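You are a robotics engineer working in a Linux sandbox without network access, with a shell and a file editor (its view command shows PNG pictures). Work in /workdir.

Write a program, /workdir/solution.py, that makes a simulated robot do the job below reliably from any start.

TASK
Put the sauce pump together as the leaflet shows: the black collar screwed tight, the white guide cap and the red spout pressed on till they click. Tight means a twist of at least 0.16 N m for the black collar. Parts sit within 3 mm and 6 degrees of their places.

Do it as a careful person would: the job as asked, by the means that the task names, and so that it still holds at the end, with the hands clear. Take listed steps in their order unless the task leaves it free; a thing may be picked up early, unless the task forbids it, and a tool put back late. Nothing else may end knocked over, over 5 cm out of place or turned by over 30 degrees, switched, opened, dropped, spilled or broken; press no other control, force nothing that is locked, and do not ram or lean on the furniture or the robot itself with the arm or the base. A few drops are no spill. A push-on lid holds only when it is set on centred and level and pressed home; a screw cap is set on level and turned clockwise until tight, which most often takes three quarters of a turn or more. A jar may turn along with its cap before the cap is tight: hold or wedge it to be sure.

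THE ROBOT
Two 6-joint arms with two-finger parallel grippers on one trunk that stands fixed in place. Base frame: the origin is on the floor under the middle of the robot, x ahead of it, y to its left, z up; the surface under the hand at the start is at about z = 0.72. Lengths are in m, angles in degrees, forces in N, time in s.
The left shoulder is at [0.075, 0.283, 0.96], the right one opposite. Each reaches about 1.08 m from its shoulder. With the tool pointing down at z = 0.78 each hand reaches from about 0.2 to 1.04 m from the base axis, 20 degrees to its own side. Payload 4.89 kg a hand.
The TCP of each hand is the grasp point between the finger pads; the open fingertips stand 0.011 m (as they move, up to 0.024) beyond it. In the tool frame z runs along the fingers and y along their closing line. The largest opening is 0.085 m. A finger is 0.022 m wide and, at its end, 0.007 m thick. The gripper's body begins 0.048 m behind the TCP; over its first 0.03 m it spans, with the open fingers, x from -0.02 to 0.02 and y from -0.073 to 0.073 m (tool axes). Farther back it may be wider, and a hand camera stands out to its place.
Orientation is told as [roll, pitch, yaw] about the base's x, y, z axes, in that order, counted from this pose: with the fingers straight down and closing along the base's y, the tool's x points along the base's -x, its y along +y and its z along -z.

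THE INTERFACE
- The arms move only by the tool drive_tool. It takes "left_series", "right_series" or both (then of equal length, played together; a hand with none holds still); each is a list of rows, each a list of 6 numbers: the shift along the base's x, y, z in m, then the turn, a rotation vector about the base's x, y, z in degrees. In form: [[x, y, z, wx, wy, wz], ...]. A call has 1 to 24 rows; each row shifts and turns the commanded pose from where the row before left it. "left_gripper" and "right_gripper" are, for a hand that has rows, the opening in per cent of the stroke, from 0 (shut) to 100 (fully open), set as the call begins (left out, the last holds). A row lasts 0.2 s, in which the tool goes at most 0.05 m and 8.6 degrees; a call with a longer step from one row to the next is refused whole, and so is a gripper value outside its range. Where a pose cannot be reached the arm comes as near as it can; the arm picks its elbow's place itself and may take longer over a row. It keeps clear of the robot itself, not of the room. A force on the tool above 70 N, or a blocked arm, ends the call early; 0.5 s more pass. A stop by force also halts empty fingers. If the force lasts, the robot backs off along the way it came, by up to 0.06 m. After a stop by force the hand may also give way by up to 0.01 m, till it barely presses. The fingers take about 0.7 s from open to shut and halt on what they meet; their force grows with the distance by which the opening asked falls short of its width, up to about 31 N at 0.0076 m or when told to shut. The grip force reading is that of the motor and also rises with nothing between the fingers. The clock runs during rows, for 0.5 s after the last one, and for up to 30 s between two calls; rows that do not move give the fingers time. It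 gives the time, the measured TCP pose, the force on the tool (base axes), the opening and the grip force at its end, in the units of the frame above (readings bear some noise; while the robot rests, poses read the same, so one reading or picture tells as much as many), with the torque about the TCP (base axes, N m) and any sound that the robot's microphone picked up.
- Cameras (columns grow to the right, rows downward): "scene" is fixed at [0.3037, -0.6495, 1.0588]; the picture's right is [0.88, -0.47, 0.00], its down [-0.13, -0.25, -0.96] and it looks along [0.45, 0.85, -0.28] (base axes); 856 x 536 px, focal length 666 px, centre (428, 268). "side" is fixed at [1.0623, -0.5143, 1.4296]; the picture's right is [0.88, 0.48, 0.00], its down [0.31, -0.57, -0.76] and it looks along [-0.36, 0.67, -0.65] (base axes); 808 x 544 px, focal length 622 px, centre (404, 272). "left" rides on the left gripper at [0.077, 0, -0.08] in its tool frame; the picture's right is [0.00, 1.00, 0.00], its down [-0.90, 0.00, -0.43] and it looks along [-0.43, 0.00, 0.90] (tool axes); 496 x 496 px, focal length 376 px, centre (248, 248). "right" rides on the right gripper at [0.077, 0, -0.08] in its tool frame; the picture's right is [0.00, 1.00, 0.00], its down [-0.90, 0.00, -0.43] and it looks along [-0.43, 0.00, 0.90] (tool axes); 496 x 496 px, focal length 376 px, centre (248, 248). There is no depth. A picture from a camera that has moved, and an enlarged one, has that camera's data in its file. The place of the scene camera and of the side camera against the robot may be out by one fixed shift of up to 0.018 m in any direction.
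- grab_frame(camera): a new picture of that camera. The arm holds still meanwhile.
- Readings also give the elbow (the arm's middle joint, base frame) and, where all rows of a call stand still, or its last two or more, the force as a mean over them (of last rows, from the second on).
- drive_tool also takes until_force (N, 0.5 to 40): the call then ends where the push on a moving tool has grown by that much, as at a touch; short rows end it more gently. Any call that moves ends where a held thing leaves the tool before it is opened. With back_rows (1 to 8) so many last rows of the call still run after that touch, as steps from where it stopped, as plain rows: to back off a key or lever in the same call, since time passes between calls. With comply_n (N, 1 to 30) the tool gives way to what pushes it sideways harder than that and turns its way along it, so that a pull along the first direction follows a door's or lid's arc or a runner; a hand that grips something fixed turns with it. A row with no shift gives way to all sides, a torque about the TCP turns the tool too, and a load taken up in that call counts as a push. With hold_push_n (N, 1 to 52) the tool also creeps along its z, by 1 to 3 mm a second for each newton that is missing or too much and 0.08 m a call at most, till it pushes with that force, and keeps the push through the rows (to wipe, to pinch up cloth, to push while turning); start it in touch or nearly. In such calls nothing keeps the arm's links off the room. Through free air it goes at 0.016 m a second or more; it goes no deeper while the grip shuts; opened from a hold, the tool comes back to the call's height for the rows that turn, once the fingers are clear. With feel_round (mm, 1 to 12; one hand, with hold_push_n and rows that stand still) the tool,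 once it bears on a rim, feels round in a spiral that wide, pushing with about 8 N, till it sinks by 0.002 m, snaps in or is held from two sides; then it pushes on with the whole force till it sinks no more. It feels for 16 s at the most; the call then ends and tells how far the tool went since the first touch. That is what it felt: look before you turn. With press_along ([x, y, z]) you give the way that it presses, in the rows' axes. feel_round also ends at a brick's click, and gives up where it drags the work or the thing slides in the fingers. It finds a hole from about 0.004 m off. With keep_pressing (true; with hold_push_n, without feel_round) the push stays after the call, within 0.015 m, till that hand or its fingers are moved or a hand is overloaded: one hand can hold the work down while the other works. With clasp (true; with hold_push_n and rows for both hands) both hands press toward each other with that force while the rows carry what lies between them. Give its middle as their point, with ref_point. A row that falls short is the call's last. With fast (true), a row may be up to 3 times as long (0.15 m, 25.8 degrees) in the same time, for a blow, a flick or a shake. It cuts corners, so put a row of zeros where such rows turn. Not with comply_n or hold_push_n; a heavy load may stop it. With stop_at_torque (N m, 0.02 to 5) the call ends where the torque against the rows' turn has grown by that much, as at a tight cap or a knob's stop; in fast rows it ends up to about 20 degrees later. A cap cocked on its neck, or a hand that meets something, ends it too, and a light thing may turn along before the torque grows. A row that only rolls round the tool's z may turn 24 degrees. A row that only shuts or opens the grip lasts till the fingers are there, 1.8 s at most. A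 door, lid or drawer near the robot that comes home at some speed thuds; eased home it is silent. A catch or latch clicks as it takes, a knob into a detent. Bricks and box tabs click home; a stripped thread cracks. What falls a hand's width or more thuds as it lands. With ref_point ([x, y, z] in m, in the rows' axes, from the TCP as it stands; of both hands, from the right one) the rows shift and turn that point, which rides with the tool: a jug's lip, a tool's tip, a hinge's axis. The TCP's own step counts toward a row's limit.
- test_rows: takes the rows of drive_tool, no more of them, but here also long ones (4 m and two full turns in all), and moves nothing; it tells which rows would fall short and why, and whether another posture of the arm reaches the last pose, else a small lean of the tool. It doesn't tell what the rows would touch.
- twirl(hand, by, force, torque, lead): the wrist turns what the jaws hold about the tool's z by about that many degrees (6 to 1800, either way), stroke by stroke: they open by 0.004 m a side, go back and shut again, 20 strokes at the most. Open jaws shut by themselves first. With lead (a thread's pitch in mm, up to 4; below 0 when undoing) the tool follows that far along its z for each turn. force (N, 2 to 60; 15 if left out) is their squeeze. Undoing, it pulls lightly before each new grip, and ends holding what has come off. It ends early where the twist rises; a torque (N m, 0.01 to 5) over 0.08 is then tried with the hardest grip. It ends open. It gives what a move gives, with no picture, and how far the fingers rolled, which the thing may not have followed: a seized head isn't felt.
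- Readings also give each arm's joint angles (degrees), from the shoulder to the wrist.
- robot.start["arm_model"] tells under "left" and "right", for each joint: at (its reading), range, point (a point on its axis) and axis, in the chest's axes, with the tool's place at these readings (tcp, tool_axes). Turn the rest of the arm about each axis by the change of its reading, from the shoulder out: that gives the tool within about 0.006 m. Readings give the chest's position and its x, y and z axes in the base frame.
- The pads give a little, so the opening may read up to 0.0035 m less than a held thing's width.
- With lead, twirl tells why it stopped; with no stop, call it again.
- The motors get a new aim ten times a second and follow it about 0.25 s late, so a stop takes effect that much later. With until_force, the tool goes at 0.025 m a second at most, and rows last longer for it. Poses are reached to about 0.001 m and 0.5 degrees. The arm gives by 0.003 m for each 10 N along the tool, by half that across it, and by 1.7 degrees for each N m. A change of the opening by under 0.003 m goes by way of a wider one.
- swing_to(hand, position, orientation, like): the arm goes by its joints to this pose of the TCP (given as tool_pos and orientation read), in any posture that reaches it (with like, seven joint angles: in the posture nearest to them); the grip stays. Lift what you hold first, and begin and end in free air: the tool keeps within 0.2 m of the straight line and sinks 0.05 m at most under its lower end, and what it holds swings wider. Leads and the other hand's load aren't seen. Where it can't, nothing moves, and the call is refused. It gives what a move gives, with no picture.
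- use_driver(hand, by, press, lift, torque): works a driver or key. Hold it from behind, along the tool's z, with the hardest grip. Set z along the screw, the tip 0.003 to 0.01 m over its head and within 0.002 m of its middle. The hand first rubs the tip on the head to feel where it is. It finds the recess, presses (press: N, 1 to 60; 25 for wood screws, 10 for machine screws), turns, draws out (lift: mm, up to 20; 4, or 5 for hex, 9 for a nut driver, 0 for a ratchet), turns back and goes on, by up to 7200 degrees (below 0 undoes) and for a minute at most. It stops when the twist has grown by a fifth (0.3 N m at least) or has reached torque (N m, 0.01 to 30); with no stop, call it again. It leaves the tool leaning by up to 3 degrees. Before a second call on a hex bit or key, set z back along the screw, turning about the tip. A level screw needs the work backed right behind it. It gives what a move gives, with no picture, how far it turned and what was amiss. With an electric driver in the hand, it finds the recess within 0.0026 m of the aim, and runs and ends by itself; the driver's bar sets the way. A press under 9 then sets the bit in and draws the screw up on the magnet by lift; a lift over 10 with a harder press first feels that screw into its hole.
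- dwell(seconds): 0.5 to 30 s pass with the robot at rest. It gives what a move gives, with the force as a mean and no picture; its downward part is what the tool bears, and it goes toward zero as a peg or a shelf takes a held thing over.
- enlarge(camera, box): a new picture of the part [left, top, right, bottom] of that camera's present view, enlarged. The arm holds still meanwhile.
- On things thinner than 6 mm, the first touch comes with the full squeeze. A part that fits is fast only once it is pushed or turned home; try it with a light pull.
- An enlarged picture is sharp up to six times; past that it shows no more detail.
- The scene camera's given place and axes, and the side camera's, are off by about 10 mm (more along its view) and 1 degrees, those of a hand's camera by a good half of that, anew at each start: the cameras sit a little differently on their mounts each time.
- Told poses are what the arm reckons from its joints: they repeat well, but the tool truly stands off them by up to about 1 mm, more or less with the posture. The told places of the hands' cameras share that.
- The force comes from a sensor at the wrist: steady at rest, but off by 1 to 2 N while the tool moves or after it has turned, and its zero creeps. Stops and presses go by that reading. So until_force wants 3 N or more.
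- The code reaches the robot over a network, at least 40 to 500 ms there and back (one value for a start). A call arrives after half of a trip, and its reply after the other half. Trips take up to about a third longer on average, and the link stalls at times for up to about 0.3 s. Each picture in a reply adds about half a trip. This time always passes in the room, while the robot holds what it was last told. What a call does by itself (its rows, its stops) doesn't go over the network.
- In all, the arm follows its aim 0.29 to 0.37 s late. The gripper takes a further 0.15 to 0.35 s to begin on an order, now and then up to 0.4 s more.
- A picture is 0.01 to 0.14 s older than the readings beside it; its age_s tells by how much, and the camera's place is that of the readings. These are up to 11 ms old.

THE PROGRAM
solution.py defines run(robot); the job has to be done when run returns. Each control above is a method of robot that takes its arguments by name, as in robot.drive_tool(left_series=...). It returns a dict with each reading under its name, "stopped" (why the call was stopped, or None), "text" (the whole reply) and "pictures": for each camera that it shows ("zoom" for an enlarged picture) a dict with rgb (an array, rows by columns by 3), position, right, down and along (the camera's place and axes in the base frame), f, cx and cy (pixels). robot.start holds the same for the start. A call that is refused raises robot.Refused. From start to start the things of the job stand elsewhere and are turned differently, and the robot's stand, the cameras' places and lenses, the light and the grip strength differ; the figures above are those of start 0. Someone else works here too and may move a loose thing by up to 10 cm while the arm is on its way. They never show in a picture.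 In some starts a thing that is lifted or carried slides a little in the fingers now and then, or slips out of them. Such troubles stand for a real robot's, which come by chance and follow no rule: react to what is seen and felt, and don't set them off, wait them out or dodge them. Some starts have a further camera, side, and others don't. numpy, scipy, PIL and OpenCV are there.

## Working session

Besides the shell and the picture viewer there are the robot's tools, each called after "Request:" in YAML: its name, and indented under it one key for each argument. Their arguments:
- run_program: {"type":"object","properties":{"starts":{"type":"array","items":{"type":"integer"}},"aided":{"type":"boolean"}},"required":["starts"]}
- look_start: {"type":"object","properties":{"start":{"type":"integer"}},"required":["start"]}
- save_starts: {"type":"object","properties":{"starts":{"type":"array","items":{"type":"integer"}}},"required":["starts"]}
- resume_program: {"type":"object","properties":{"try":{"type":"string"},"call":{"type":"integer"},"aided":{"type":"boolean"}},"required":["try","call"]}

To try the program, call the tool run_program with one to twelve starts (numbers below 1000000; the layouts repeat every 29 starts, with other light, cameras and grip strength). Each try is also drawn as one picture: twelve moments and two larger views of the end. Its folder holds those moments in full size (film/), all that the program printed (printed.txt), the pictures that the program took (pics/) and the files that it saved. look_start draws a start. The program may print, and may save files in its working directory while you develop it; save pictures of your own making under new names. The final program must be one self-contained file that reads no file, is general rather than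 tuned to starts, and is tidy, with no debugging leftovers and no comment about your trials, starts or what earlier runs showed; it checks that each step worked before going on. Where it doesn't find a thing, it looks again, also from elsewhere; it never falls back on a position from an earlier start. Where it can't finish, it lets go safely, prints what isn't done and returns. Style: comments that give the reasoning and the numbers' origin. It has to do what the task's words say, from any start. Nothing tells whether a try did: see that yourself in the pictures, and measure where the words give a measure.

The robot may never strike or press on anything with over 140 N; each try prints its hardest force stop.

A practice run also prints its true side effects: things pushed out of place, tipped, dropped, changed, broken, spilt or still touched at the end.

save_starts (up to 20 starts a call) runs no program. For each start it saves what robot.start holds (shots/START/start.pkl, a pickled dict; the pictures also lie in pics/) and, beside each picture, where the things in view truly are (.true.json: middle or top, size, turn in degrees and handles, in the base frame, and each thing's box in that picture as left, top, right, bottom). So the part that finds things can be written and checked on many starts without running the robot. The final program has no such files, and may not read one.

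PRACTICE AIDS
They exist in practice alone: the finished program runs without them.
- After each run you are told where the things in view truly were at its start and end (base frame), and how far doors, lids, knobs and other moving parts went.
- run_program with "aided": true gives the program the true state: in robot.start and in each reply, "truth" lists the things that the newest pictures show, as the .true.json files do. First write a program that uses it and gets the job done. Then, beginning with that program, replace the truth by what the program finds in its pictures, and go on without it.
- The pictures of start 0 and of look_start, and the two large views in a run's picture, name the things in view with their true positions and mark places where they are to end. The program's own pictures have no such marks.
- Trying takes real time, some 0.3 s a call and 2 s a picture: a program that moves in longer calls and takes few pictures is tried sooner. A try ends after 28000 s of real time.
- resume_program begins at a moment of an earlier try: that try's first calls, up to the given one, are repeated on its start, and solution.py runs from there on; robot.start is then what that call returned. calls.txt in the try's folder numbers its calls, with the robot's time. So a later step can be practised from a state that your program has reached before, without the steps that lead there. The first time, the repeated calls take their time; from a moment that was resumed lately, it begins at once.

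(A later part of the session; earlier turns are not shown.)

```bash
cd /workdir && ls src tmp && wc -l src/*.py
```

```text
src:
a_base.py
b_solids.py
c_views.py
d_parts.py
e_arm.py
f_plan.py
g_scene.py
h_job.py

tmp:
a.png
a1.py
a2.py
a3.py
b0.py
b1.py
b2.py
b3.py
b4.py
b5.py
b6.py
ba.py
bdata.py
bore.py
bore2.py
build.py
c1.py
c2.py
c3.py
collect.py
cov.py
dev.py
devkit.py
devrun.py
exp1.py
exp2.py
exp3.py
exp4.py
exp_hand.py
fp.py
hand.py
lv.py
m.jpg
m.png
m1.png
m2.png
mont.py
o0.txt
o1.txt
picof.py
r1.py
sdata.py
seat.py
src_run020
sub.py
t1.py
t10.py
t11.py
t12.py
t2.py
t3.py
t4.py
t5.py
t6.py
t7.py
t8.py
t9.py
tk.py
tp.py
v1.py
v2.py
v3.py
v4.py
   162 src/a_base.py
   118 src/b_solids.py
   250 src/c_views.py
   119 src/d_parts.py
   190 src/e_arm.py
   147 src/f_plan.py
   222 src/g_scene.py
   662 src/h_job.py
  1870 total
```

```bash
cd /workdir && cat src/a_base.py src/b_solids.py src/c_views.py
```

```text
import contextlib
from typing import NamedTuple

import cv2
import numpy as np
from scipy import ndimage
from scipy.spatial.transform import Rotation

UP = np.array([0.0, 0.0, 1.0])
TOOL_DOWN = np.diag([-1.0, 1.0, -1.0])      # the tool's axes at orientation [0, 0, 0]


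# ---------------------------------------------------------------- geometry

def unit(v):
    v = np.asarray(v, float)
    return v / np.maximum(np.linalg.norm(v, axis=-1, keepdims=True), 1e-12)


def turn(axis, degrees):
    return Rotation.from_rotvec(unit(axis) * np.radians(degrees)).as_matrix()


def heading(degrees):
    return np.array([np.cos(np.radians(degrees)), np.sin(np.radians(degrees)), 0.0])


def bearing(v):
    return float(np.degrees(np.arctan2(v[1], v[0])))


def angle_between(a, b):
    return float(np.degrees(np.arccos(np.clip(unit(a) @ unit(b), -1, 1))))


def wrap(degrees, period=360.0):
    return (degrees + period / 2) % period - period / 2


def align(a, b):
    """The least rotation that takes direction a to direction b."""
    axis = np.cross(a, b)
    if np.linalg.norm(axis) < 1e-9:
        axis = np.cross(a, [1.0, 0.01, 0.0])
    return turn(axis, angle_between(a, b))


def frame(rotation=np.eye(3), origin=(0, 0, 0)):
    pose = np.eye(4)
    pose[:3, :3], pose[:3, 3] = rotation, origin
    return pose


def inverse(pose):
    return frame(pose[:3, :3].T, -pose[:3, :3].T @ pose[:3, 3])


def apply(pose, points):
    return np.asarray(points, float) @ pose[:3, :3].T + pose[:3, 3]


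def shifted(pose, shift):
    return frame(pose[:3, :3], pose[:3, 3] + shift)


def nudged(pose, step):
    """The pose shifted by step[:3] and turned by step[3:] (radians), both in its own axes."""
    return pose @ frame(Rotation.from_rotvec(step[3:]).as_matrix(), step[:3])


def difference(a, b):
    """The row (shift, rotation vector in degrees) that leads from pose a to pose b."""
    spin = Rotation.from_matrix(b[:3, :3] @ a[:3, :3].T).as_rotvec(degrees=True)
    return np.r_[b[:3, 3] - a[:3, 3], spin]


# ---------------------------------------------------------------- the arms

class Kinematics:
    """Forward and inverse kinematics of one arm, from robot.start["arm_model"]."""

    JOINTS = [0, 1, 3, 4, 5, 6]             # the third of the seven readings is a dummy

    def __init__(self, start, hand):
        model = start["arm_model"][hand]
        chest = frame(np.array(start["chest axes"]).T, start["chest position"])
        self.home = np.array(model["at"])[self.JOINTS]
        self.range = np.array(model["range"])[self.JOINTS]
        self.points = apply(chest, model["point"])[self.JOINTS]
        self.axes = unit(np.array(model["axis"]) @ chest[:3, :3].T)[self.JOINTS]
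        self.tool = chest @ frame(Rotation.from_matrix(np.array(model["tool_axes"]).T).as_matrix(),
                                  model["tcp"])
        p, a = self.points, self.axes
        self.base = p[0]
        wrist = p[5] + a[5] * ((p[4] - p[5]) @ a[5])        # where the last two axes cross
        self.hand_length = np.linalg.norm(wrist - self.tool[:3, 3])
        self.wrist_length = (wrist - p[4]) @ a[4]
        self.offset = (wrist - self.base) @ a[1]
        self.links = [self._in_plane(p[2] - p[1], a[1]), self._in_plane(p[3] - p[2], a[1])]

    @staticmethod
    def _in_plane(v, normal):
        return v - normal * (v @ normal)

    @staticmethod
    def _angle(a, b, axis):
        """Signed angles in degrees from a to b about axis (all broadcast)."""
        along = np.sum(a * axis, -1) * np.sum(b * axis, -1)
        return np.degrees(np.arctan2(np.sum(np.cross(a, b) * axis, -1), np.sum(a * b, -1) - along))

    def link_poses(self, q):
        """How each link has moved from the start, for joint sets q (n by 6): n by 6 by 4 by 4."""
        q = np.atleast_2d(q)
        moved, out = np.tile(np.eye(4), (len(q), 1, 1)), []
        for j in range(6):
            step = np.tile(np.eye(4), (len(q), 1, 1))
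            step[:, :3, :3] = Rotation.from_rotvec(
                np.radians(q[:, j] - self.home[j])[:, None] * self.axes[j]).as_matrix()
            step[:, :3, 3] = self.points[j] - step[:, :3, :3] @ self.points[j]
            moved = moved @ step
            out.append(moved)
        return np.stack(out, 1)

    def forward(self, q):
        return self.link_poses(q)[:, 5] @ self.tool

    def solve(self, poses):
        """Joints (n by 6, NaN where out of reach) for tool poses, in the start's kind of posture."""
        poses = np.asarray(poses).reshape(-1, 4, 4)
        a, z = self.axes, poses[:, :3, 2]
        wrist = poses[:, :3, 3] - self.hand_length * z
        reach = wrist - self.base
        with np.errstate(invalid="ignore"):
            azimuth = (np.arctan2(reach[:, 1], reach[:, 0])
                       - np.arcsin(self.offset / np.hypot(reach[:, 0], reach[:, 1])))
            out = np.stack([np.cos(azimuth), np.sin(azimuth), 0 * azimuth], 1)
            side = np.cross(UP, out)
            axis5 = unit(np.cross(z, side)) * np.sign(np.cross(self.tool[:3, 2], a[1]) @ a[4])
            span = wrist - self.wrist_length * axis5 - self.base
            r, h = np.sum(span * out, 1), span[:, 2]
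            upper, fore = (np.linalg.norm(link) for link in self.links)
            bend = np.arccos((r * r + h * h - upper ** 2 - fore ** 2) / (2 * upper * fore))
            lean = np.arctan2(r, h) - np.arctan2(fore * np.sin(bend), upper + fore * np.cos(bend))
        change = np.zeros((len(poses), 6))
        change[:, 0] = self._angle(a[1], side, a[0])
        change[:, 1] = np.degrees(lean) - self._angle(UP, self.links[0], a[1])
        change[:, 2] = np.degrees(bend) - self._angle(self.links[0], self.links[1], a[1])
        pitch = self._angle(UP, axis5, side) - self._angle(UP, a[4], a[1])
        change[:, 3] = (pitch - change[:, 1] - change[:, 2]) * np.sign(a[3] @ a[1])
        change[:, 4] = self._angle(side, z, axis5) - self._angle(a[1], self.tool[:3, 2], a[4])
        change[:, 5] = ((self._angle(axis5, poses[:, :3, 0], z) - self._angle(a[4], self.tool[:3, 0], self.tool[:3, 2]))
                        * np.sign(a[5] @ self.tool[:3, 2]))
        middle = self.range.mean(1)
        return middle + wrap(self.home + change - middle)

    def margin(self, q):
        """Degrees left to the nearest joint limit or singular posture; negative if there are none."""
        q = np.atleast_2d(q)
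        room = np.minimum(q - self.range[:, 0], self.range[:, 1] - q).min(1)
        # The arm is singular with the elbow straight and with the fifth joint at 0 or 180 degrees.
        room = np.minimum(room, np.minimum(q[:, 2] - 8, np.minimum(q[:, 4], 180 - q[:, 4]) - 15))
        return np.nan_to_num(room, nan=-1.0)


# ---------------------------------------------------------------- shapes

class Tube:
    """A tube or cylinder about the z axis of its own frame."""

    def __init__(self, radius, z0, z1, bore=0.0, at=np.eye(4)):
        self.radius, self.z0, self.z1, self.bore, self.at = radius, z0, z1, bore, at
        self.middle = apply(at, [0, 0, (z0 + z1) / 2])
        self.extent = np.hypot(radius, (z1 - z0) / 2)

    def distance(self, points):
        p = apply(inverse(self.at), points)
        r = np.hypot(p[..., 0], p[..., 1])
        across = np.maximum(r - self.radius, self.bore - r) if self.bore else r - self.radius
        along = np.maximum(self.z0 - p[..., 2], p[..., 2] - self.z1)
        return np.hypot(np.maximum(across, 0), np.maximum(along, 0)) + np.minimum(np.maximum(across, along), 0)

    def hides(self, points, eye, grow):
        p = apply(inverse(self.at), points)
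        ray = apply(inverse(self.at), eye) - p + 1e-12
        t = np.sort([(self.z0 - grow - p[:, 2]) / ray[:, 2], (self.z1 + grow - p[:, 2]) / ray[:, 2]], 0)
        t0, t1 = np.maximum(t[0], 0), np.minimum(t[1], 1)
        nearest = np.clip(-np.sum(p[:, :2] * ray[:, :2], 1) / np.sum(ray[:, :2] ** 2, 1), t0, t1)
        r0, r1, least = (np.linalg.norm(p[:, :2] + s[:, None] * ray[:, :2], axis=1) for s in (t0, t1, nearest))
        return (t0 < t1) & (least < self.radius + grow) & (np.maximum(r0, r1) > (self.bore - grow) * (self.bore > 0))

    def corners(self):
        return apply(self.at, np.vstack([circle(self.radius, z, 24)[0] for z in (self.z0, self.z1)]))


class Box:
    """A box between two corners in its own frame."""

    def __init__(self, low, high, at=np.eye(4)):
        self.half = np.abs(np.subtract(high, low)) / 2
        self.at = at @ frame(origin=np.add(low, high) / 2)
        self.middle, self.extent = self.at[:3, 3], np.linalg.norm(self.half)

    def distance(self, points):
        d = np.abs(apply(inverse(self.at), points)) - self.half
        return np.linalg.norm(np.maximum(d, 0), axis=-1) + np.minimum(d.max(-1), 0)

    def hides(self, points, eye, grow):
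        p = apply(inverse(self.at), points)
        ray = apply(inverse(self.at), eye) - p + 1e-12
        t = np.sort([(-self.half - grow - p) / ray, (self.half + grow - p) / ray], 0)
        return np.maximum(t[0].max(1), 0) < np.minimum(t[1].min(1), 1)

    def corners(self):
        return apply(self.at, (np.indices((2, 2, 2)).reshape(3, 8).T * 2 - 1) * self.half)


def circle(radius, z, count, centre=(0, 0)):
    """Points and tangents of a level circle."""
    a = (np.arange(count) + 0.5) * 2 * np.pi / count
    return (np.c_[centre[0] + radius * np.cos(a), centre[1] + radius * np.sin(a), np.full(count, z)],
            np.c_[-np.sin(a), np.cos(a), np.zeros(count)])


def segment(a, b, count):
    a, b = np.asarray(a, float), np.asarray(b, float)
    return a + np.outer((np.arange(count) + 0.5) / count, b - a), np.tile(unit(b - a), (count, 1))


def rectangle(x0, x1, y0, y1, z):
    corners = [(x0, y0, z), (x1, y0, z), (x1, y1, z), (x0, y1, z)]
    return list(zip(corners, corners[1:] + corners[:1]))


class Shape:
    """A rigid thing: solids that take up room, and the edges that a camera sees of it.

    circles are (radius, z) or (radius, z, centre); lines are (a, b); rods are (a, b, radius) and
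    show as two outlines."""

    def __init__(self, solids, circles=(), lines=(), rods=()):
        self.solids, self.circles, self.lines, self.rods = solids, circles, lines, rods
        corners = np.vstack([s.corners() for s in solids])
        self.corners = corners
        self.middle = (corners.min(0) + corners.max(0)) / 2
        self.extent = np.linalg.norm(corners - self.middle, axis=1).max()

    def distance(self, points):
        return np.min([s.distance(points) for s in self.solids], 0)

    def hides(self, points, eye, grow=0.0):
        return np.any([s.hides(points, eye, grow) for s in self.solids], 0)

    def edges(self, eye, pitch):
        """Points and tangents, about pitch apart, of the edges that can be seen from eye."""
        def count(length):
            return int(np.ceil(length / pitch))

        found = [circle(c[0], c[1], max(12, count(2 * np.pi * c[0])), *c[2:]) for c in self.circles]
        found += [segment(a, b, count(np.linalg.norm(np.subtract(a, b)))) for a, b in self.lines]
        for a, b, radius in self.rods:
            axis = unit(np.subtract(b, a))
            out = eye - a - axis * ((eye - a) @ axis)
            sine = radius / np.linalg.norm(out)
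            for side in (-1, 1) if sine < 0.9 else ():
                shift = radius * (sine * unit(out) + side * np.sqrt(1 - sine ** 2) * np.cross(axis, unit(out)))
                found.append(segment(a + shift, b + shift, count(np.linalg.norm(np.subtract(a, b)))))
        points, tangents = (np.vstack(part) for part in zip(*found))
        seen = ~self.hides(points, eye, -0.0003)
        return points[seen], tangents[seen]


class Ball(Shape):
    def __init__(self, radius):
        super().__init__([Tube(0.94 * radius, 0.06 * radius, 1.94 * radius)])
        self.radius = radius

    def edges(self, eye, pitch):
        points, tangents = circle(self.radius, 0, max(16, int(2 * np.pi * self.radius / pitch)))
        facing = align(UP, eye - self.middle).T
        return points @ facing + self.middle, tangents @ facing


# ---------------------------------------------------------------- pictures

# The hand cameras' nominal place in the tool frame: its columns are right, down and along.
MOUNT = frame(np.array([[0, 1, 0], [-0.9026, 0, -0.4305], [-0.4305, 0, 0.9026]]).T, [0.077, 0, -0.08])
PICTURE, FOCAL = 496, 376.0


def look_up(image, uv):
    """The image's values at pixel places uv (any shape by 2); zero outside of it."""
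    flat = (uv.reshape(-1, 2) - 0.5).astype(np.float32)
    padded = np.resize(flat, (-(-len(flat) // 1024) or 1, 1024, 2))
    values = cv2.remap(image, padded, None, cv2.INTER_LINEAR)
    return values.reshape(-1, *image.shape[2:])[:len(flat)].reshape(uv.shape[:-1] + image.shape[2:])


class Camera:
    """A hand camera with its tool at some pose, and what on the hand stands in its way."""

    def __init__(self, tool, mount, blockers, f=FOCAL, centre=(PICTURE / 2, PICTURE / 2), size=(PICTURE, PICTURE)):
        self.tool, self.pose = tool, tool @ mount
        self.eye = self.pose[:3, 3]
        self.f, self.centre, self.size = f, np.array(centre), np.array(size)
        self.blockers = [(shape, tool @ at) for shape, at in blockers]

    def project(self, points):
        p = apply(inverse(self.pose), points)
        return self.centre + self.f * p[..., :2] / np.maximum(p[..., 2:], 1e-3)

    def scale(self, point):
        """Pixels to the metre at this point."""
        return self.f / max((point - self.eye) @ self.pose[:3, 2], 0.02)

    def sees(self, points, others=(), border=3):
        """Which points lie in the picture and behind none of the others, (shape, pose) each."""
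        uv = self.project(points)
        seen = np.all((uv > border) & (uv < self.size - border), -1)
        ways = unit(points - self.eye)
        for grow, things in ((0.002, self.blockers), (-0.0003, others)):
            for shape, pose in things:
                middle = apply(pose, shape.middle) - self.eye
                near = seen & (middle @ middle - (ways @ middle) ** 2 < (shape.extent + 0.002) ** 2)
                if near.any():
                    back = inverse(pose)
                    seen[near] = ~shape.hides(apply(back, points[near]), apply(back, self.eye), grow)
        return seen

    def outline(self, shape, pose, pixels, others=()):
        """A shape's visible edge points, some pixels apart: in its frame, and their picture normals."""
        pitch = pixels / self.scale(apply(pose, shape.middle))
        points, tangents = shape.edges(apply(inverse(pose), self.eye), pitch)
        way = self.project(apply(pose, points + 1e-4 * tangents)) - self.project(apply(pose, points))
        seen = self.sees(apply(pose, points), others)
        return points[seen], unit(way[seen])[:, ::-1] * [1, -1]


class View(Camera):
    """One picture of a hand camera."""

    def __init__(self, picture, mount, blockers=()):
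        axes = Rotation.from_matrix(np.array([picture[k] for k in ("right", "down", "along")]).T).as_matrix()
        self.rgb = picture["rgb"]
        super().__init__(frame(axes, picture["position"]) @ inverse(MOUNT), mount, blockers,
                         picture["f"], (picture["cx"], picture["cy"]), self.rgb.shape[1::-1])
        self.smooth = cv2.GaussianBlur(self.rgb.astype(np.float32) + 25, (0, 0), 0.9)
        self._grain = {}

    def grain(self, blur):
        """How clearly, and which way, an edge runs at each pixel: cosine and sine of twice its angle."""
        blur = round(blur * 2) / 2
        if blur not in self._grain:
            dx, dy = (cv2.Sobel(np.log(self.smooth), -1, *d, scale=1 / 8) for d in ((1, 0), (0, 1)))
            xx, yy, xy = (dx * dx).sum(2), (dy * dy).sum(2), (dx * dy).sum(2)
            field = np.dstack([xx - yy, 2 * xy]) / (xx + yy + 0.04 ** 2)[..., None]
            self._grain[blur] = cv2.GaussianBlur(field, (0, 0), blur) if blur else field
        return self._grain[blur]

    def edge_match(self, uv, normals, blur=0.0):
        """From -1 to 1: how well the picture's edges at uv agree with these normals."""
        double = np.c_[normals[:, 0] ** 2 - normals[:, 1] ** 2, 2 * normals[:, 0] * normals[:, 1]]
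        return np.sum(look_up(self.grain(blur), uv) * double, -1)

    def find_edges(self, uv, normals, reach):
        """For each point, the offset along its normal to the likeliest edge nearby, and its clearness."""
        steps = np.arange(-int(reach) - 3, int(reach) + 4)
        along = uv[:, None, None] + steps[None, :, None, None] * normals[:, None, None]
        along = along + np.array([-1.5, 0, 1.5])[:, None] * (normals[:, ::-1] * [1, -1])[:, None, None]
        colours = look_up(self.smooth, np.clip(along, 0.5, self.size - 0.5)).mean(2)
        slope = np.linalg.norm(colours[:, 2:] - colours[:, :-2], axis=2)
        before, here, after = slope[:, :-2], slope[:, 1:-1], slope[:, 2:]
        # Contrast is taken in log brightness, which makes edges alike in light and in shade.
        contrast = np.linalg.norm(np.log(colours[:, 3:-1] / colours[:, 1:-3]), axis=2) / 2
        clear = contrast ** 2 / (contrast ** 2 + 0.04 ** 2) * ((here >= before) & (here > after))
        offset = steps[2:-2] + 0.5 * (before - after) / np.minimum(before - 2 * here + after, -1e-9)
        best = np.argmax(clear * contrast ** 0.3 * np.exp(-np.clip(offset / reach, -9, 9) ** 2), 1)
        rows = np.arange(len(uv))
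        return np.clip(offset[rows, best], -reach - 2, reach + 2), clear[rows, best]


def fit_pose(shape, pose, views, freedom, reach, others=(), expected=None):
    """Moves a shape until its edges lie on those of the pictures.

    freedom holds the standard deviations of the three shifts (m) and three turns (degrees) about
    the expected pose, in the shape's axes; reach is how far (m) edges are first sought.
    Returns the pose and the share of the shape's visible edges that the pictures bear out."""
    expected = pose if expected is None else expected
    stiffness = 1 / np.maximum(np.r_[freedom[:3], np.radians(freedom[3:])], 1e-7)
    share = 0.0
    for shrink in (1, 1, 0.7, 0.5, 0.35, 0.25, 0.15, 0.1):
        slopes, offsets, weights, widths = [], [], [], []
        for view in views:
            points, normals = view.outline(shape, pose, 4, others)
            if len(points) < 4:
                continue
            uv = view.project(apply(pose, points))
            pixels = max(reach * shrink * view.scale(apply(pose, shape.middle)), 1.8)
            offset, clear = view.find_edges(uv, normals, pixels)
            moved = [view.project(apply(nudged(pose, step), points)) for step in np.eye(6) * 1e-5]
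            slopes.append(np.sum((np.array(moved) - uv) * normals, 2).T / 1e-5)
            offsets.append(offset)
            weights.append(clear)
            widths.append(np.full(len(uv), pixels / 2.5))
        if not slopes:
            return pose, 0.0
        slope, offset, clear, width = (np.concatenate(x) for x in (slopes, offsets, weights, widths))
        gap = inverse(pose) @ expected
        pull = np.r_[gap[:3, 3], Rotation.from_matrix(gap[:3, :3]).as_rotvec()]
        step = np.zeros(6)
        for _ in range(4):
            # Neighbouring edge points err alike, so each counts as a measurement of only 3 pixels.
            weight = clear / (1 + ((offset - slope @ step) / width) ** 2) ** 2 / np.maximum(width, 3) ** 2
            step = np.linalg.solve(slope.T @ (slope * weight[:, None]) + np.diag(stiffness ** 2),
                                   slope.T @ (offset * weight) + stiffness ** 2 * pull)
        pose = nudged(pose, step)
        share = float(np.mean(clear * (np.abs(offset - slope @ step) < np.maximum(width * 1.5, 1.2))))
    return pose, share


def lattice(step, x, y, z=0.0):
    """Shifts on a grid of this step, out to x, y and z either way."""
    ticks = [np.arange(-int(half / step + 1e-6), int(half / step + 1e-6) + 1) * step for half in (x, y, z)]
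    return np.stack(np.meshgrid(*ticks, indexing="ij"), -1).reshape(-1, 3)


def match_shifts(shape, pose, shifts, views, step, others=()):
    """How well the shape's edges match the pictures at each shift of a grid with this step."""
    total, count = np.zeros(len(shifts)), 1e-9
    for view in views:
        scale = view.scale(apply(pose, shape.middle))
        points, normals = view.outline(shape, pose, max(4, scale * shape.extent / 12), others)
        if len(points):
            blur = 0.35 * step * scale
            uv = view.project(apply(pose, points)[None] + shifts[:, None])
            total += view.edge_match(uv, normals, blur).sum(1) * np.hypot(1, blur / 2)
            count += len(points)
    return total / count


def best_apart(scores, places, apart, count):
    """Indices of the best scores whose places lie apart from each other."""
    scores, chosen = np.array(scores, float), []
    while len(chosen) < count and np.isfinite(scores).any():
        chosen.append(int(np.argmax(scores)))
        scores[np.linalg.norm(places - places[chosen[-1]], axis=1) < apart] = -np.inf
    return chosen


def match_mirror(ball, pose, shifts, view, others):
    """How well a picture correlates with a mirror ball at each shift. The ball's rim mirrors what it
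    rests on and hardly shows; its top mirrors the grey ceiling and the lamps."""
    centre = apply(pose, ball.middle)
    way, disc = unit(view.eye - centre), lattice(0.2, 1.5, 1.5)
    disc = disc[np.linalg.norm(disc, axis=1) < 1.5] @ align(UP, way).T
    disc = disc[view.sees(centre + ball.radius * (disc + way), others)]
    if len(disc) < 80:      # under half of it is in view
        return np.full(len(shifts), np.nan)
    bulge = np.sqrt(np.maximum(1 - np.sum(disc ** 2, 1), 0))
    rise = np.where(bulge > 0, 2 * bulge * (disc[:, 2] + bulge * way[2]) - way[2], -1)      # of the mirrored ray
    logs = np.log(look_up(view.smooth, np.clip(view.project(centre + ball.radius * disc + shifts[:, None]), 1, view.size - 1)))
    total = 0
    for weight, seen, expected in ((0.6, logs.min(2) - logs.max(2), np.clip(2 * rise + 0.2, 0, 1)),      # greyness
                                   (0.4, logs.min(2), np.maximum(rise, 0) ** 2)):                         # whiteness
        seen = seen - seen.mean(1, keepdims=True)
        total += weight * (seen @ unit(expected - expected.mean())) / np.sqrt(np.sum(seen ** 2 + 0.05 ** 2, 1))
    return total


def fit_ball(ball, pose, views, span, others):
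    """The pose of the ball as it rests within this span (m), and how well it matches."""
    for step in (span / 7, span / 28):
        shifts = lattice(step, 7 * step, 7 * step)
        shifts[:, 2] = level_under(pose[:3, 3] + shifts, others, 0.003) - pose[2, 3]
        matches = [match_mirror(ball, pose, shifts, view, others) for view in views]
        matches = [match for match in matches if np.isfinite(match[0])]
        if not matches:
            return pose, 0.0
        scores = np.mean(matches, 0)
        best = np.argmax(scores + 0.7 * match_shifts(ball, pose, shifts, views, step, others))
        pose = shifted(pose, shifts[best])
    return pose, float(scores[best])


def level_under(points, things, grow=0.0):
    """The height of the table at these places, or of a board or the pot's foot plate if that is there."""
    points = np.c_[points[:, :2], np.full(len(points), TABLE + PLATE / 2)]
    plates = [shape.distance(apply(inverse(pose), points)) for shape, pose in things if shape in PLATES]
    return TABLE + PLATE * (np.min(plates + [np.ones(len(points))], 0) < grow)


def fit_widely(shape, pose, views, freedom, span, others, count=3):
    """fit_pose from this pose and the likeliest few others, out to this span (m) and as far as the turns are free."""
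    if isinstance(shape, Ball) and pose[2, 3] < TABLE + 1.5 * PLATE:       # in the fingers, its rim shows well
        return [fit_ball(shape, pose, views, span, others)]
    step = span / 5
    shifts = lattice(step, span, span, min(freedom[2], span) * 2 / 3)
    angle = min(np.degrees(2.5 * step / shape.extent), 12)
    turns = [np.eye(3)] + [turn(axis, sign * angle) for axis, free in zip(np.eye(3), freedom[3:]) if free > angle / 3
                           for sign in (-1, 1)]
    starts = np.array([pose @ frame(rotation, shape.middle - rotation @ shape.middle) for rotation in turns])
    scores = np.concatenate([match_shifts(shape, start, shifts, views, step, others) for start in starts])
    starts = np.repeat(starts, len(shifts), 0)
    starts[:, :3, 3] += np.tile(shifts, (len(turns), 1))
    places = (starts[:, :3, :] @ np.c_[shape.middle + np.eye(3) * shape.extent, np.ones(3)].T).reshape(-1, 9)
    return [fit_pose(shape, start, views, freedom, max(1.3 * step, 0.0012), others, pose)
            for start in [pose, *starts[best_apart(scores, places, 4 * step, count)]]]


def pad_edges():
    """The straight edges of the wide open finger pads, in the tool frame (measured on zoomed pictures)."""
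    one = [((0.011, 0.0491, 0.005), (0.011, 0.0491, -0.025)), ((0.011, 0.0441, 0.005), (0.011, 0.0441, -0.025)),
           ((-0.011, 0.0426, 0.005), (-0.011, 0.0426, -0.025)), ((-0.005, 0.0426, 0.0113), (0.005, 0.0426, 0.0113)),
           ((0.0095, 0.0435, 0.00987), (0.0095, 0.048, 0.00987)), ((0.011, 0.0446, -0.02615), (0.011, 0.048, -0.02615))]
    return Shape([Box((0, 0, 0), (1e-3, 1e-3, 1e-3))], lines=one + [np.multiply(line, (1, -1, 1)) for line in one])


def measure_mount(pictures):
    """Where a hand camera truly sits on its tool, from pictures of its open fingers, and how sure that is."""
    views = [View(picture, MOUNT) for picture in pictures]
    for view in views:
        view.pose, view.eye = MOUNT, MOUNT[:3, 3]
    pads, shifts, fits = pad_edges(), lattice(0.002, 0.022, 0.022, 0.022), []
    for k in best_apart(match_shifts(pads, np.eye(4), shifts, views, 0.002), shifts, 0.003, 12):
        near = shifts[k] + lattice(0.0005, 0.002, 0.002, 0.002)
        start = frame(origin=near[np.argmax(match_shifts(pads, np.eye(4), near, views, 0.0005))])
        fits.append(fit_pose(pads, start, views, [0.01] * 3 + [1] * 3, 0.001))
        if fits[-1][1] > 0.9:
            break
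    pose, share = max(fits, key=lambda fit: fit[1])
    return inverse(pose) @ MOUNT, share
```

```bash
cd /workdir && cat src/d_parts.py src/e_arm.py
```

```text
# ---------------------------------------------------------------- the things
# All sizes were measured on enlarged pictures. A thing's origin is the middle of its foot, z is up
# as it is fitted, and x points from the pot's axis to the cup's seat and along the spout.

def washer(radius, height, hole, chamfer, depth):
    return Shape([Tube(radius, 0, height - depth, hole), Tube(radius, 0, height, chamfer)],
                 [(radius, height), (chamfer, height), (hole, height - depth), (radius, 0), (chamfer, 0)],
                 rods=[(UP * 0, UP * height, radius)])


def board(half_x, half_y, pegs):
    """A green board with pegs, (x, y, radius, bore, height) each."""
    return Shape([Box((-half_x, -half_y, 0), (half_x, half_y, 0.008))]
                 + [Tube(radius, 0, height, bore, frame(origin=(x, y, 0))) for x, y, radius, bore, height in pegs],
                 [(r, height, (x, y)) for x, y, radius, bore, height in pegs for r in (radius, bore) if r],
                 rectangle(-half_x, half_x, -half_y, half_y, 0.008))


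def leaflet():
    """A sheet that leans back by 30 degrees on a stand; its origin is the middle of its front edge."""
    slope = frame(turn([1, 0, 0], 60))
    return Shape([Box((-0.2105, 0, -0.003), (0.2105, 0.305, 0), slope), Box((-0.2105, 0.01, 0), (0.2105, 0.193, 0.002)),
                  Box((-0.2105, 0.15, 0), (0.2105, 0.18, 0.24))],
                 lines=[apply(slope, line) for line in rectangle(-0.2105, 0.2105, 0.001, 0.305, 0)])


TABLE = 0.72
PLATE = 0.008       # the thickness of the boards and of the pot's foot plate
SEAT = 0.1095       # how far the cup's seat lies from the pot's axis
SHAPES = {
    "leaflet": leaflet(),
    "parts board": board(0.1095, 0.1497, [(0.0656, -0.1065, 0.009, 0.006, 0.0123), (0, 0.1054, 0.0172, 0.0132, 0.018),
                                          (-0.065, 0.1053, 0.0083, 0, 0.028)]),
    "lid board": board(0.0997, 0.1497, [(0.0447, 0.0808, 0.0207, 0.0168, 0.0327)]),
    "pot": Shape([Box((-0.06, s * 0.057, 0), (0.06, s * 0.06, 0.105)) for s in (-1, 1)]
                 + [Box((s * 0.057, -0.06, 0), (s * 0.06, 0.06, 0.105)) for s in (-1, 1)]
                 + [Box((-0.068, -0.072, 0), (0.148, 0.072, 0.008)), Box((-0.066, -0.07, 0), (0.146, 0.07, 0.0095)),
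                    Tube(0.031, 0, 0.017, 0.0275, frame(origin=(SEAT, 0, 0)))],
                 [(0.031, 0.017, (SEAT, 0)), (0.0275, 0.017, (SEAT, 0))],
                 rectangle(-0.06, 0.06, -0.06, 0.06, 0.105) + rectangle(-0.057, 0.057, -0.057, 0.057, 0.105)
                 + rectangle(-0.068, 0.148, -0.072, 0.072, 0.008)
                 + [((x, y, 0.01), (x, y, 0.105)) for x in (-0.06, 0.06) for y in (-0.06, 0.06)]),
    "lid": Shape([Box((-0.062, -0.062, 0.0086), (0.062, 0.062, 0.0106)), Box((-0.056, -0.056, 0), (0.056, 0.056, 0.009)),
                  Tube(0.021, 0.01, 0.0267, 0.0166), Tube(0.021, 0.01, 0.029, 0.0178)],
                 [(0.021, 0.029), (0.0178, 0.029), (0.0166, 0.0267), (0.021, 0.0106)],
                 rectangle(-0.062, 0.062, -0.062, 0.062, 0.0106), [(UP * 0.0106, UP * 0.029, 0.021)]),
    "barrel": Shape([Tube(0.016, 0.0045, 0.125, 0.0129), Tube(0.016, 0.0045, 0.126, 0.0136), Tube(0.012, 0, 0.006),
                     Tube(0.0205, 0.102, 0.105, 0.015)],
                    [(0.016, 0.126), (0.0136, 0.126), (0.0129, 0.125), (0.0205, 0.105), (0.0205, 0.102),
                     (0.016, 0.0045), (0.016, 0.105)],
                    rods=[(UP * 0.0045, UP * 0.102, 0.016), (UP * 0.105, UP * 0.126, 0.016)]),
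    "collar": Shape([Tube(0.0262, 0, 0.017, 0.0165), Tube(0.0262, 0, 0.018, 0.0175)],
                    [(0.0261, 0.018), (0.0175, 0.018), (0.0165, 0.017), (0.0264, 0.0005), (0.0175, 0)],
                    rods=[(UP * 0, UP * 0.018, 0.0264)]),
    "ball": Ball(0.008),
    "spring": Shape([Tube(0.0117, 0.0015, 0.0817, 0.0097), Tube(0.0108, 0, 0.002, 0.0106), Tube(0.0108, 0.08, 0.0835, 0.0106)],
                    [(0.0117, 0.0014), (0.0117, 0.0819), (0.0096, 0.0815)], rods=[(UP * 0.0014, UP * 0.0819, 0.0116)]),
    "piston": Shape([Tube(0.0125, 0.002, 0.014), Tube(0.005, 0, 0.0705), Tube(0.0033, 0, 0.082)],
                    [(0.0125, 0.014), (0.0125, 0.002), (0.005, 0.014), (0.005, 0.0705), (0.0023, 0.083)],
                    rods=[(UP * 0.002, UP * 0.014, 0.0125), (UP * 0.014, UP * 0.0705, 0.005),
                          (UP * 0.0705, UP * 0.082, 0.0033)]),
    "cap": washer(0.0195, 0.013, 0.0054, 0.007, 0.0016),
    "ring": washer(0.012, 0.014, 0.0055, 0.0065, 0.001),
    "cup": Shape([Tube(0.0255, 0.0015, 0.03, 0.0224), Tube(0.024, 0, 0.003)],
                 [(0.02543, 0.03), (0.02234, 0.03), (0.0254, 0.0015), (0.0224, 0.003)],
                 rods=[(UP * 0.0015, UP * 0.03, 0.0255)]),
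    "spout": Shape([Tube(0.019, 0, 0.0224), Tube(0.015, 0, 0.0266), Box((0.02, -0.0035, 0.012), (0.112, 0.0035, 0.0185)),
                    Tube(0.004, 0, 0.015, at=frame(origin=(0.112, 0, 0)))],
                   [(0.019, 0.0224), (0.019, 0), (0.015, 0.0266)],
                   rods=[(UP * 0, UP * 0.0224, 0.0189), (np.array([0.02, 0, 0.0155]), np.array([0.108, 0, 0.0147]), 0.0048)]),
}
# What shows of the ball and of the spring when one looks down the barrel, and what share of it has
# to: midway between what the bore gives with the part and without.
SUNK = {"ball": (Shape([Tube(0.001, 0, 0.016)], [(0.008, 0.008)]), 0.5),
        "spring": (Shape([Tube(0.001, 0, 0.083)], [(radius, 0.082) for radius in (0.0119, 0.0108, 0.0098)]), 0.24)}
PLATES = [SHAPES[name] for name in ("parts board", "lid board", "pot")]


class Step(NamedTuple):
    """How a part is held and where it goes. Heights are those of its foot over the pot's."""
    width: float        # between the fingers
    grips: tuple        # heights on the part at which to grip it; only the first serves for fitting it
    period: int         # degrees after which it looks the same again, 0 if it is round
    lean: int           # how far the hand may lean against its axis while fitting it
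    mate: str           # what it has to line up with
    entry: float        # where it first meets the pump
    home: float         # where it belongs
    drop: float = 0     # how far it has to fall there, because the fingers cannot follow it into the barrel
    across: float = 0   # how far from the pot's axis it belongs


ROD_TIP = 0.2
STEPS = {
    "lid": Step(0.042, (0.0226,), 90, 45, "pot", 0.105, 0.0964),
    "barrel": Step(0.032, (0.117, 0.07, 0.05), 0, 15, "lid", 0.1254, 0.0235),
    "collar": Step(0.053, (0.0095,), 0, 0, "barrel", 0.1495, 0.115),
    "ball": Step(0.016, (0.008,), 0, 30, "barrel", 0.1495, 0.03, drop=0.119),
    "spring": Step(0.0235, (0.065, 0.045), 0, 15, "barrel", 0.1495, 0.0315, drop=0.071),
    "piston": Step(0.010, (0.062, 0.035), 0, 15, "barrel", 0.1495, 0.1167),
    "cap": Step(0.039, (0.0075,), 0, 15, "barrel", ROD_TIP, 0.142),
    "ring": Step(0.024, (0.0075,), 0, 15, "cap", ROD_TIP, 0.155),
    "cup": Step(0.051, (0.021,), 0, 45, "pot", 0.017, 0.01, across=SEAT),
    "spout": Step(0.038, (0.012,), 360, 15, "cap", ROD_TIP, 0.1875),
}
# By how many degrees the tall parts are tipped when they lie. The piston lies on its head or on its rod's end too.
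LYING = {"barrel": (87.4,), "spring": (90,), "piston": (90, 97.6)}
CLICKING = ("cap", "spout")
THREAD_START, THREAD_PITCH = 0.1236, 3      # the collar's height when it is set on, and mm to the turn
THREAD_TURN = 1030                          # degrees from there until it is tight
TIGHT = 0.25                                # N m: half as much again as the 0.16 asked for


def resting(name, tilt):
    """The pose of a part that rests on the level z = 0 with its middle over the origin, tipped toward x."""
    shape, tipped = SHAPES[name], turn([0, 1, 0], tilt)
    middle = tipped @ (shape.middle * UP)
    return frame(tipped, (-middle[0], 0, -(shape.corners @ tipped[2]).min()))


# ---------------------------------------------------------------- one arm

class Trouble(Exception):
    """Something did not go as it should; the step is begun again after a new look."""


class NoWay(Trouble):
    """An arm cannot get to a pose; nothing has moved."""


class Unseen(Trouble):
    """A picture does not show a thing where it should be."""


def fingertip(opening):
    """How far the fingertips stand beyond the TCP: they swing on 57.5 mm links, from 11 mm to 24 mm."""
    return np.sqrt(0.0575 ** 2 - (opening / 2 - 0.0057) ** 2) - 0.0327


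def fingers(opening):
    """The fingers as they stand in the hand camera's way: (shape, pose in the tool frame) each."""
    w, tip = opening / 2, fingertip(opening)
    finger = Shape([Box((-x, w + y0, tip - z0), (x, w + y1, tip - z1))
                    for x, y0, y1, z0, z1 in ((0.0095, 0.002, 0.006, 0.0015, 0.04), (0.008, 0.005, 0.013, 0.012, 0.04),
                                              (0.012, 0.003, 0.032, 0.035, 0.08))])
    return [(finger, frame(turn(UP, angle))) for angle in (0, 180)]


def hand_balls(opening, closing=None):
    """The hand as balls (x, y, z, radius) in the tool frame, with what it sweeps in closing."""
    closing = opening if closing is None else closing
    w, tip = opening / 2, fingertip(closing)
    half = [(x, y, tip - back, 0) for x in (-0.011, -0.004, 0.004, 0.011)
            for y in (closing / 2 + 0.002, w + 0.007) for back in (0, 0.006, 0.013, 0.022, 0.034)]
    half += [(x, w + 0.002, tip, 0) for x in (-0.011, 0, 0.011)]
    for s in (-1, 1):
        half += [(s * 0.003, w + 0.008, tip - 0.018, 0.005), (s * 0.002, w + 0.009, tip - 0.03, 0.007),
                 (s * 0.01, w + 0.008, tip - 0.045, 0.008), (s * 0.004, w + 0.024, tip - 0.051, 0.01),
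                 (s * 0.006, 0.051 + 0.2 * w, -0.07, 0.014)]
    half += [(0, 0.015, -0.068, 0.02), (0, 0.035, -0.08, 0.02), (0, 0.052 + 0.2 * w, -0.084, 0.012)]
    half += [(-0.044, 0.009, back, 0.02) for back in (-0.094, -0.114)]      # a box opposite the camera
    body = [(0, 0, -0.115, 0.043), (0, 0, -0.15, 0.045), (0, 0, -0.19, 0.05), (0, 0, -0.24, 0.06),
            (0.05, 0, -0.115, 0.025), (0.08, 0, -0.09, 0.027)]
    return np.vstack([half, np.multiply(half, (1, -1, 1, 1)), body])


def placed(poses, balls):
    """Balls given in the tool frame, at each of these tool poses."""
    centres = balls[:, :3] @ np.swapaxes(poses[..., :3, :3], -1, -2) + poses[..., None, :3, 3]
    return np.concatenate([centres, np.broadcast_to(balls[:, 3:], centres.shape[:-1] + (1,))], -1)


def between(a, b, share):
    row = difference(a, b) * share
    return frame(Rotation.from_rotvec(row[3:], degrees=True).as_matrix() @ a[:3, :3], a[:3, 3] + row[:3])


def straight(a, b, step=0.045):
    """Poses from a (left out) to b, a row apart: at most this step and 8 degrees."""
    row = difference(a, b)
    count = int(np.ceil(max(np.linalg.norm(row[:3]) / step, np.linalg.norm(row[3:]) / 8, 0.1)))
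    return [between(a, b, share) for share in np.arange(1, count + 1) / count]


class Arm:
    def __init__(self, robot, hand):
        self.robot, self.hand = robot, hand
        self.kinematics = Kinematics(robot.start, hand)
        self.mount, self.mount_share = MOUNT, 0.0
        self.load = None        # the name of the part in the fingers
        self.held = None        # and its pose in the tool frame
        self.heard = ""         # the sounds since this was last cleared
        self.note(robot.start)
        self.aim = self.pose    # the commanded pose

    def note(self, reply):
        def read(key):
            return np.array(reply[f"{self.hand}_{key}"])

        axes = Rotation.from_euler("xyz", read("orientation"), degrees=True).as_matrix() @ TOOL_DOWN
        self.pose = frame(axes, read("tool_pos"))
        self.joints = read("joint angles")[Kinematics.JOINTS]
        self.opening, self.force, self.torque = float(read("opening")), read("ft_force"), read("torque")
        self.heard += str(reply.get("heard") or "")
        return reply

    def call(self, control, **arguments):
        try:
            return self.note(getattr(self.robot, control)(**arguments))
        except self.robot.Refused as refusal:
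            self.aim = self.pose
            raise Trouble(f"{control} was refused: {refusal}") from refusal

    def follow(self, poses, opening=None, **options):
        """Goes through poses a row apart. Tells whether a stop that the options ask for came; other stops are trouble."""
        if opening is not None:
            options[f"{self.hand}_gripper"] = float(np.clip(opening / 0.085, 0, 1) * 100)
        for first in range(0, len(poses), 24):
            way = [self.aim] + poses[first:first + 24]
            options[f"{self.hand}_series"] = [difference(a, b).tolist() for a, b in zip(way, way[1:])]
            stopped = self.call("drive_tool", **options)["stopped"]
            # Rows count from the commanded pose, about which the joints stick and slip by half a
            # millimetre. Taking over only a fifth of each miss keeps that scatter out of the next move.
            miss = difference(way[-1], self.pose)
            lost = stopped or np.linalg.norm(miss[:3]) > 0.002 or np.linalg.norm(miss[3:]) > 0.5
            self.aim = self.pose if lost else between(way[-1], self.pose, 0.2)
            if self.load and (self.opening < STEPS[self.load].width - 0.005 or "left the tool" in str(stopped)):
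                name, self.load = self.load, None
                raise Trouble(f"the {name} slipped out of the fingers")
            if stopped and "as was asked" in stopped:
                return True
            if stopped:
                raise Trouble(f"the {self.hand} hand stopped: {stopped}")
        return False

    def move(self, goal, step=0.045, **options):
        return self.follow(straight(self.aim, goal, step), **options)

    def lift(self, way, step=0.015):
        self.move(shifted(self.aim, UP * way), step)

    def touch(self, goal, force=5, step=0.005, opening=None):
        """Goes slowly to the goal, and tells whether it met something on the way."""
        return self.move(goal, step, until_force=force, opening=opening)

    def open_to(self, opening):
        self.follow([self.aim], opening)

    def release(self, opening):
        self.load = None
        self.open_to(opening)

    def twirl(self, degrees):
        """Screws the held collar; tells how far the fingers rolled and whether it got tight. It ends open."""
        self.load = None
        reply = self.call("twirl", hand=self.hand, by=degrees, force=25, torque=TIGHT, lead=THREAD_PITCH)
        self.aim = self.pose
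        return abs(reply.get("fingers rolled", 0)), "torque asked for" in (reply["stopped"] or "")

    def preview(self, tool):
        """The camera as it would stand with the tool at this pose."""
        load = [(SHAPES[self.load], self.held)] if self.load else []
        return Camera(tool, self.mount, fingers(self.opening) + load)

    def look(self, around=None, margin=0.012):
        """A view of the hand's camera: all of it, or enlarged around some points."""
        blockers = fingers(self.opening)
        if around is None:
            blockers += [(SHAPES[self.load], self.held)] if self.load else []
            return View(self.robot.grab_frame(camera=self.hand)["pictures"][self.hand], self.mount, blockers)
        p = apply(inverse(self.pose @ self.mount), around)
        depth = np.maximum(p[:, 2:], 0.03)
        uv = np.clip(PICTURE / 2 + FOCAL * p[:, :2] / depth, 0, PICTURE)
        # An enlarged picture is sharp down to a sixth of the whole.
        side = int(np.clip(np.ptp(uv, axis=0).max() + 2 * FOCAL * margin / depth.mean(), PICTURE / 6 + 1, PICTURE))
        left, top = (int(x) for x in np.clip((uv.max(0) + uv.min(0) - side) / 2, 0, PICTURE - side))
        reply = self.robot.enlarge(camera=self.hand, box=[left, top, left + side, top + side])
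        return View(reply["pictures"]["zoom"], self.mount, blockers)

    def calibrate(self):
        """Finds the camera's true place on the hand from the wide open fingers; keeps the surest result."""
        half = PICTURE // 2
        mount, share = measure_mount([self.robot.enlarge(camera=self.hand, box=[left, half, left + half, PICTURE])
                                      ["pictures"]["zoom"] for left in (0, half)])
        if share > self.mount_share:
            self.mount, self.mount_share = mount, share

    def facing(self, position, lean=0, roll=0):
        """The tool pose at this position that leans away from the shoulder, with the camera rolled from that side."""
        outward = turn(UP, bearing(np.array(position) - self.kinematics.base))
        return frame(outward @ turn([0, 1, 0], -lean) @ turn(UP, roll) @ TOOL_DOWN, position)

    def joint_points(self, joints):
        """Where the shoulder, the elbow and the wrist's joints are (n by 5 by 3)."""
        moved = self.kinematics.link_poses(joints)[:, 1:]
        return np.einsum("njab,jb->nja", moved[..., :3, :3], self.kinematics.points[1:]) + moved[..., :3, 3]

    def balls(self, poses, joints, hand):
        """The hand's balls at these tool poses, with more for the wrist and the forearm."""
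        p = self.joint_points(joints)
        centres = np.stack([p[:, 2], p[:, 3], 0.25 * p[:, 1] + 0.75 * p[:, 2], 0.5 * p[:, 1] + 0.5 * p[:, 2]], 1)
        return np.concatenate([placed(poses, hand), np.dstack([centres, np.full(centres.shape[:2], 0.065)])], 1)

    def body(self, pose):
        """The arm with its tool at this pose, as a shape in the base frame for the other arm to keep clear of."""
        p = list(self.joint_points(self.kinematics.solve(pose))[0]) + [apply(pose, (0, 0, -0.01))]
        return Shape([Tube(0.08, -0.03, np.linalg.norm(b - a) + 0.03, at=frame(align(UP, b - a), a))
                      for a, b in zip(p, p[1:])] + [Tube(0.11, -0.13, -0.05, at=pose)])
```

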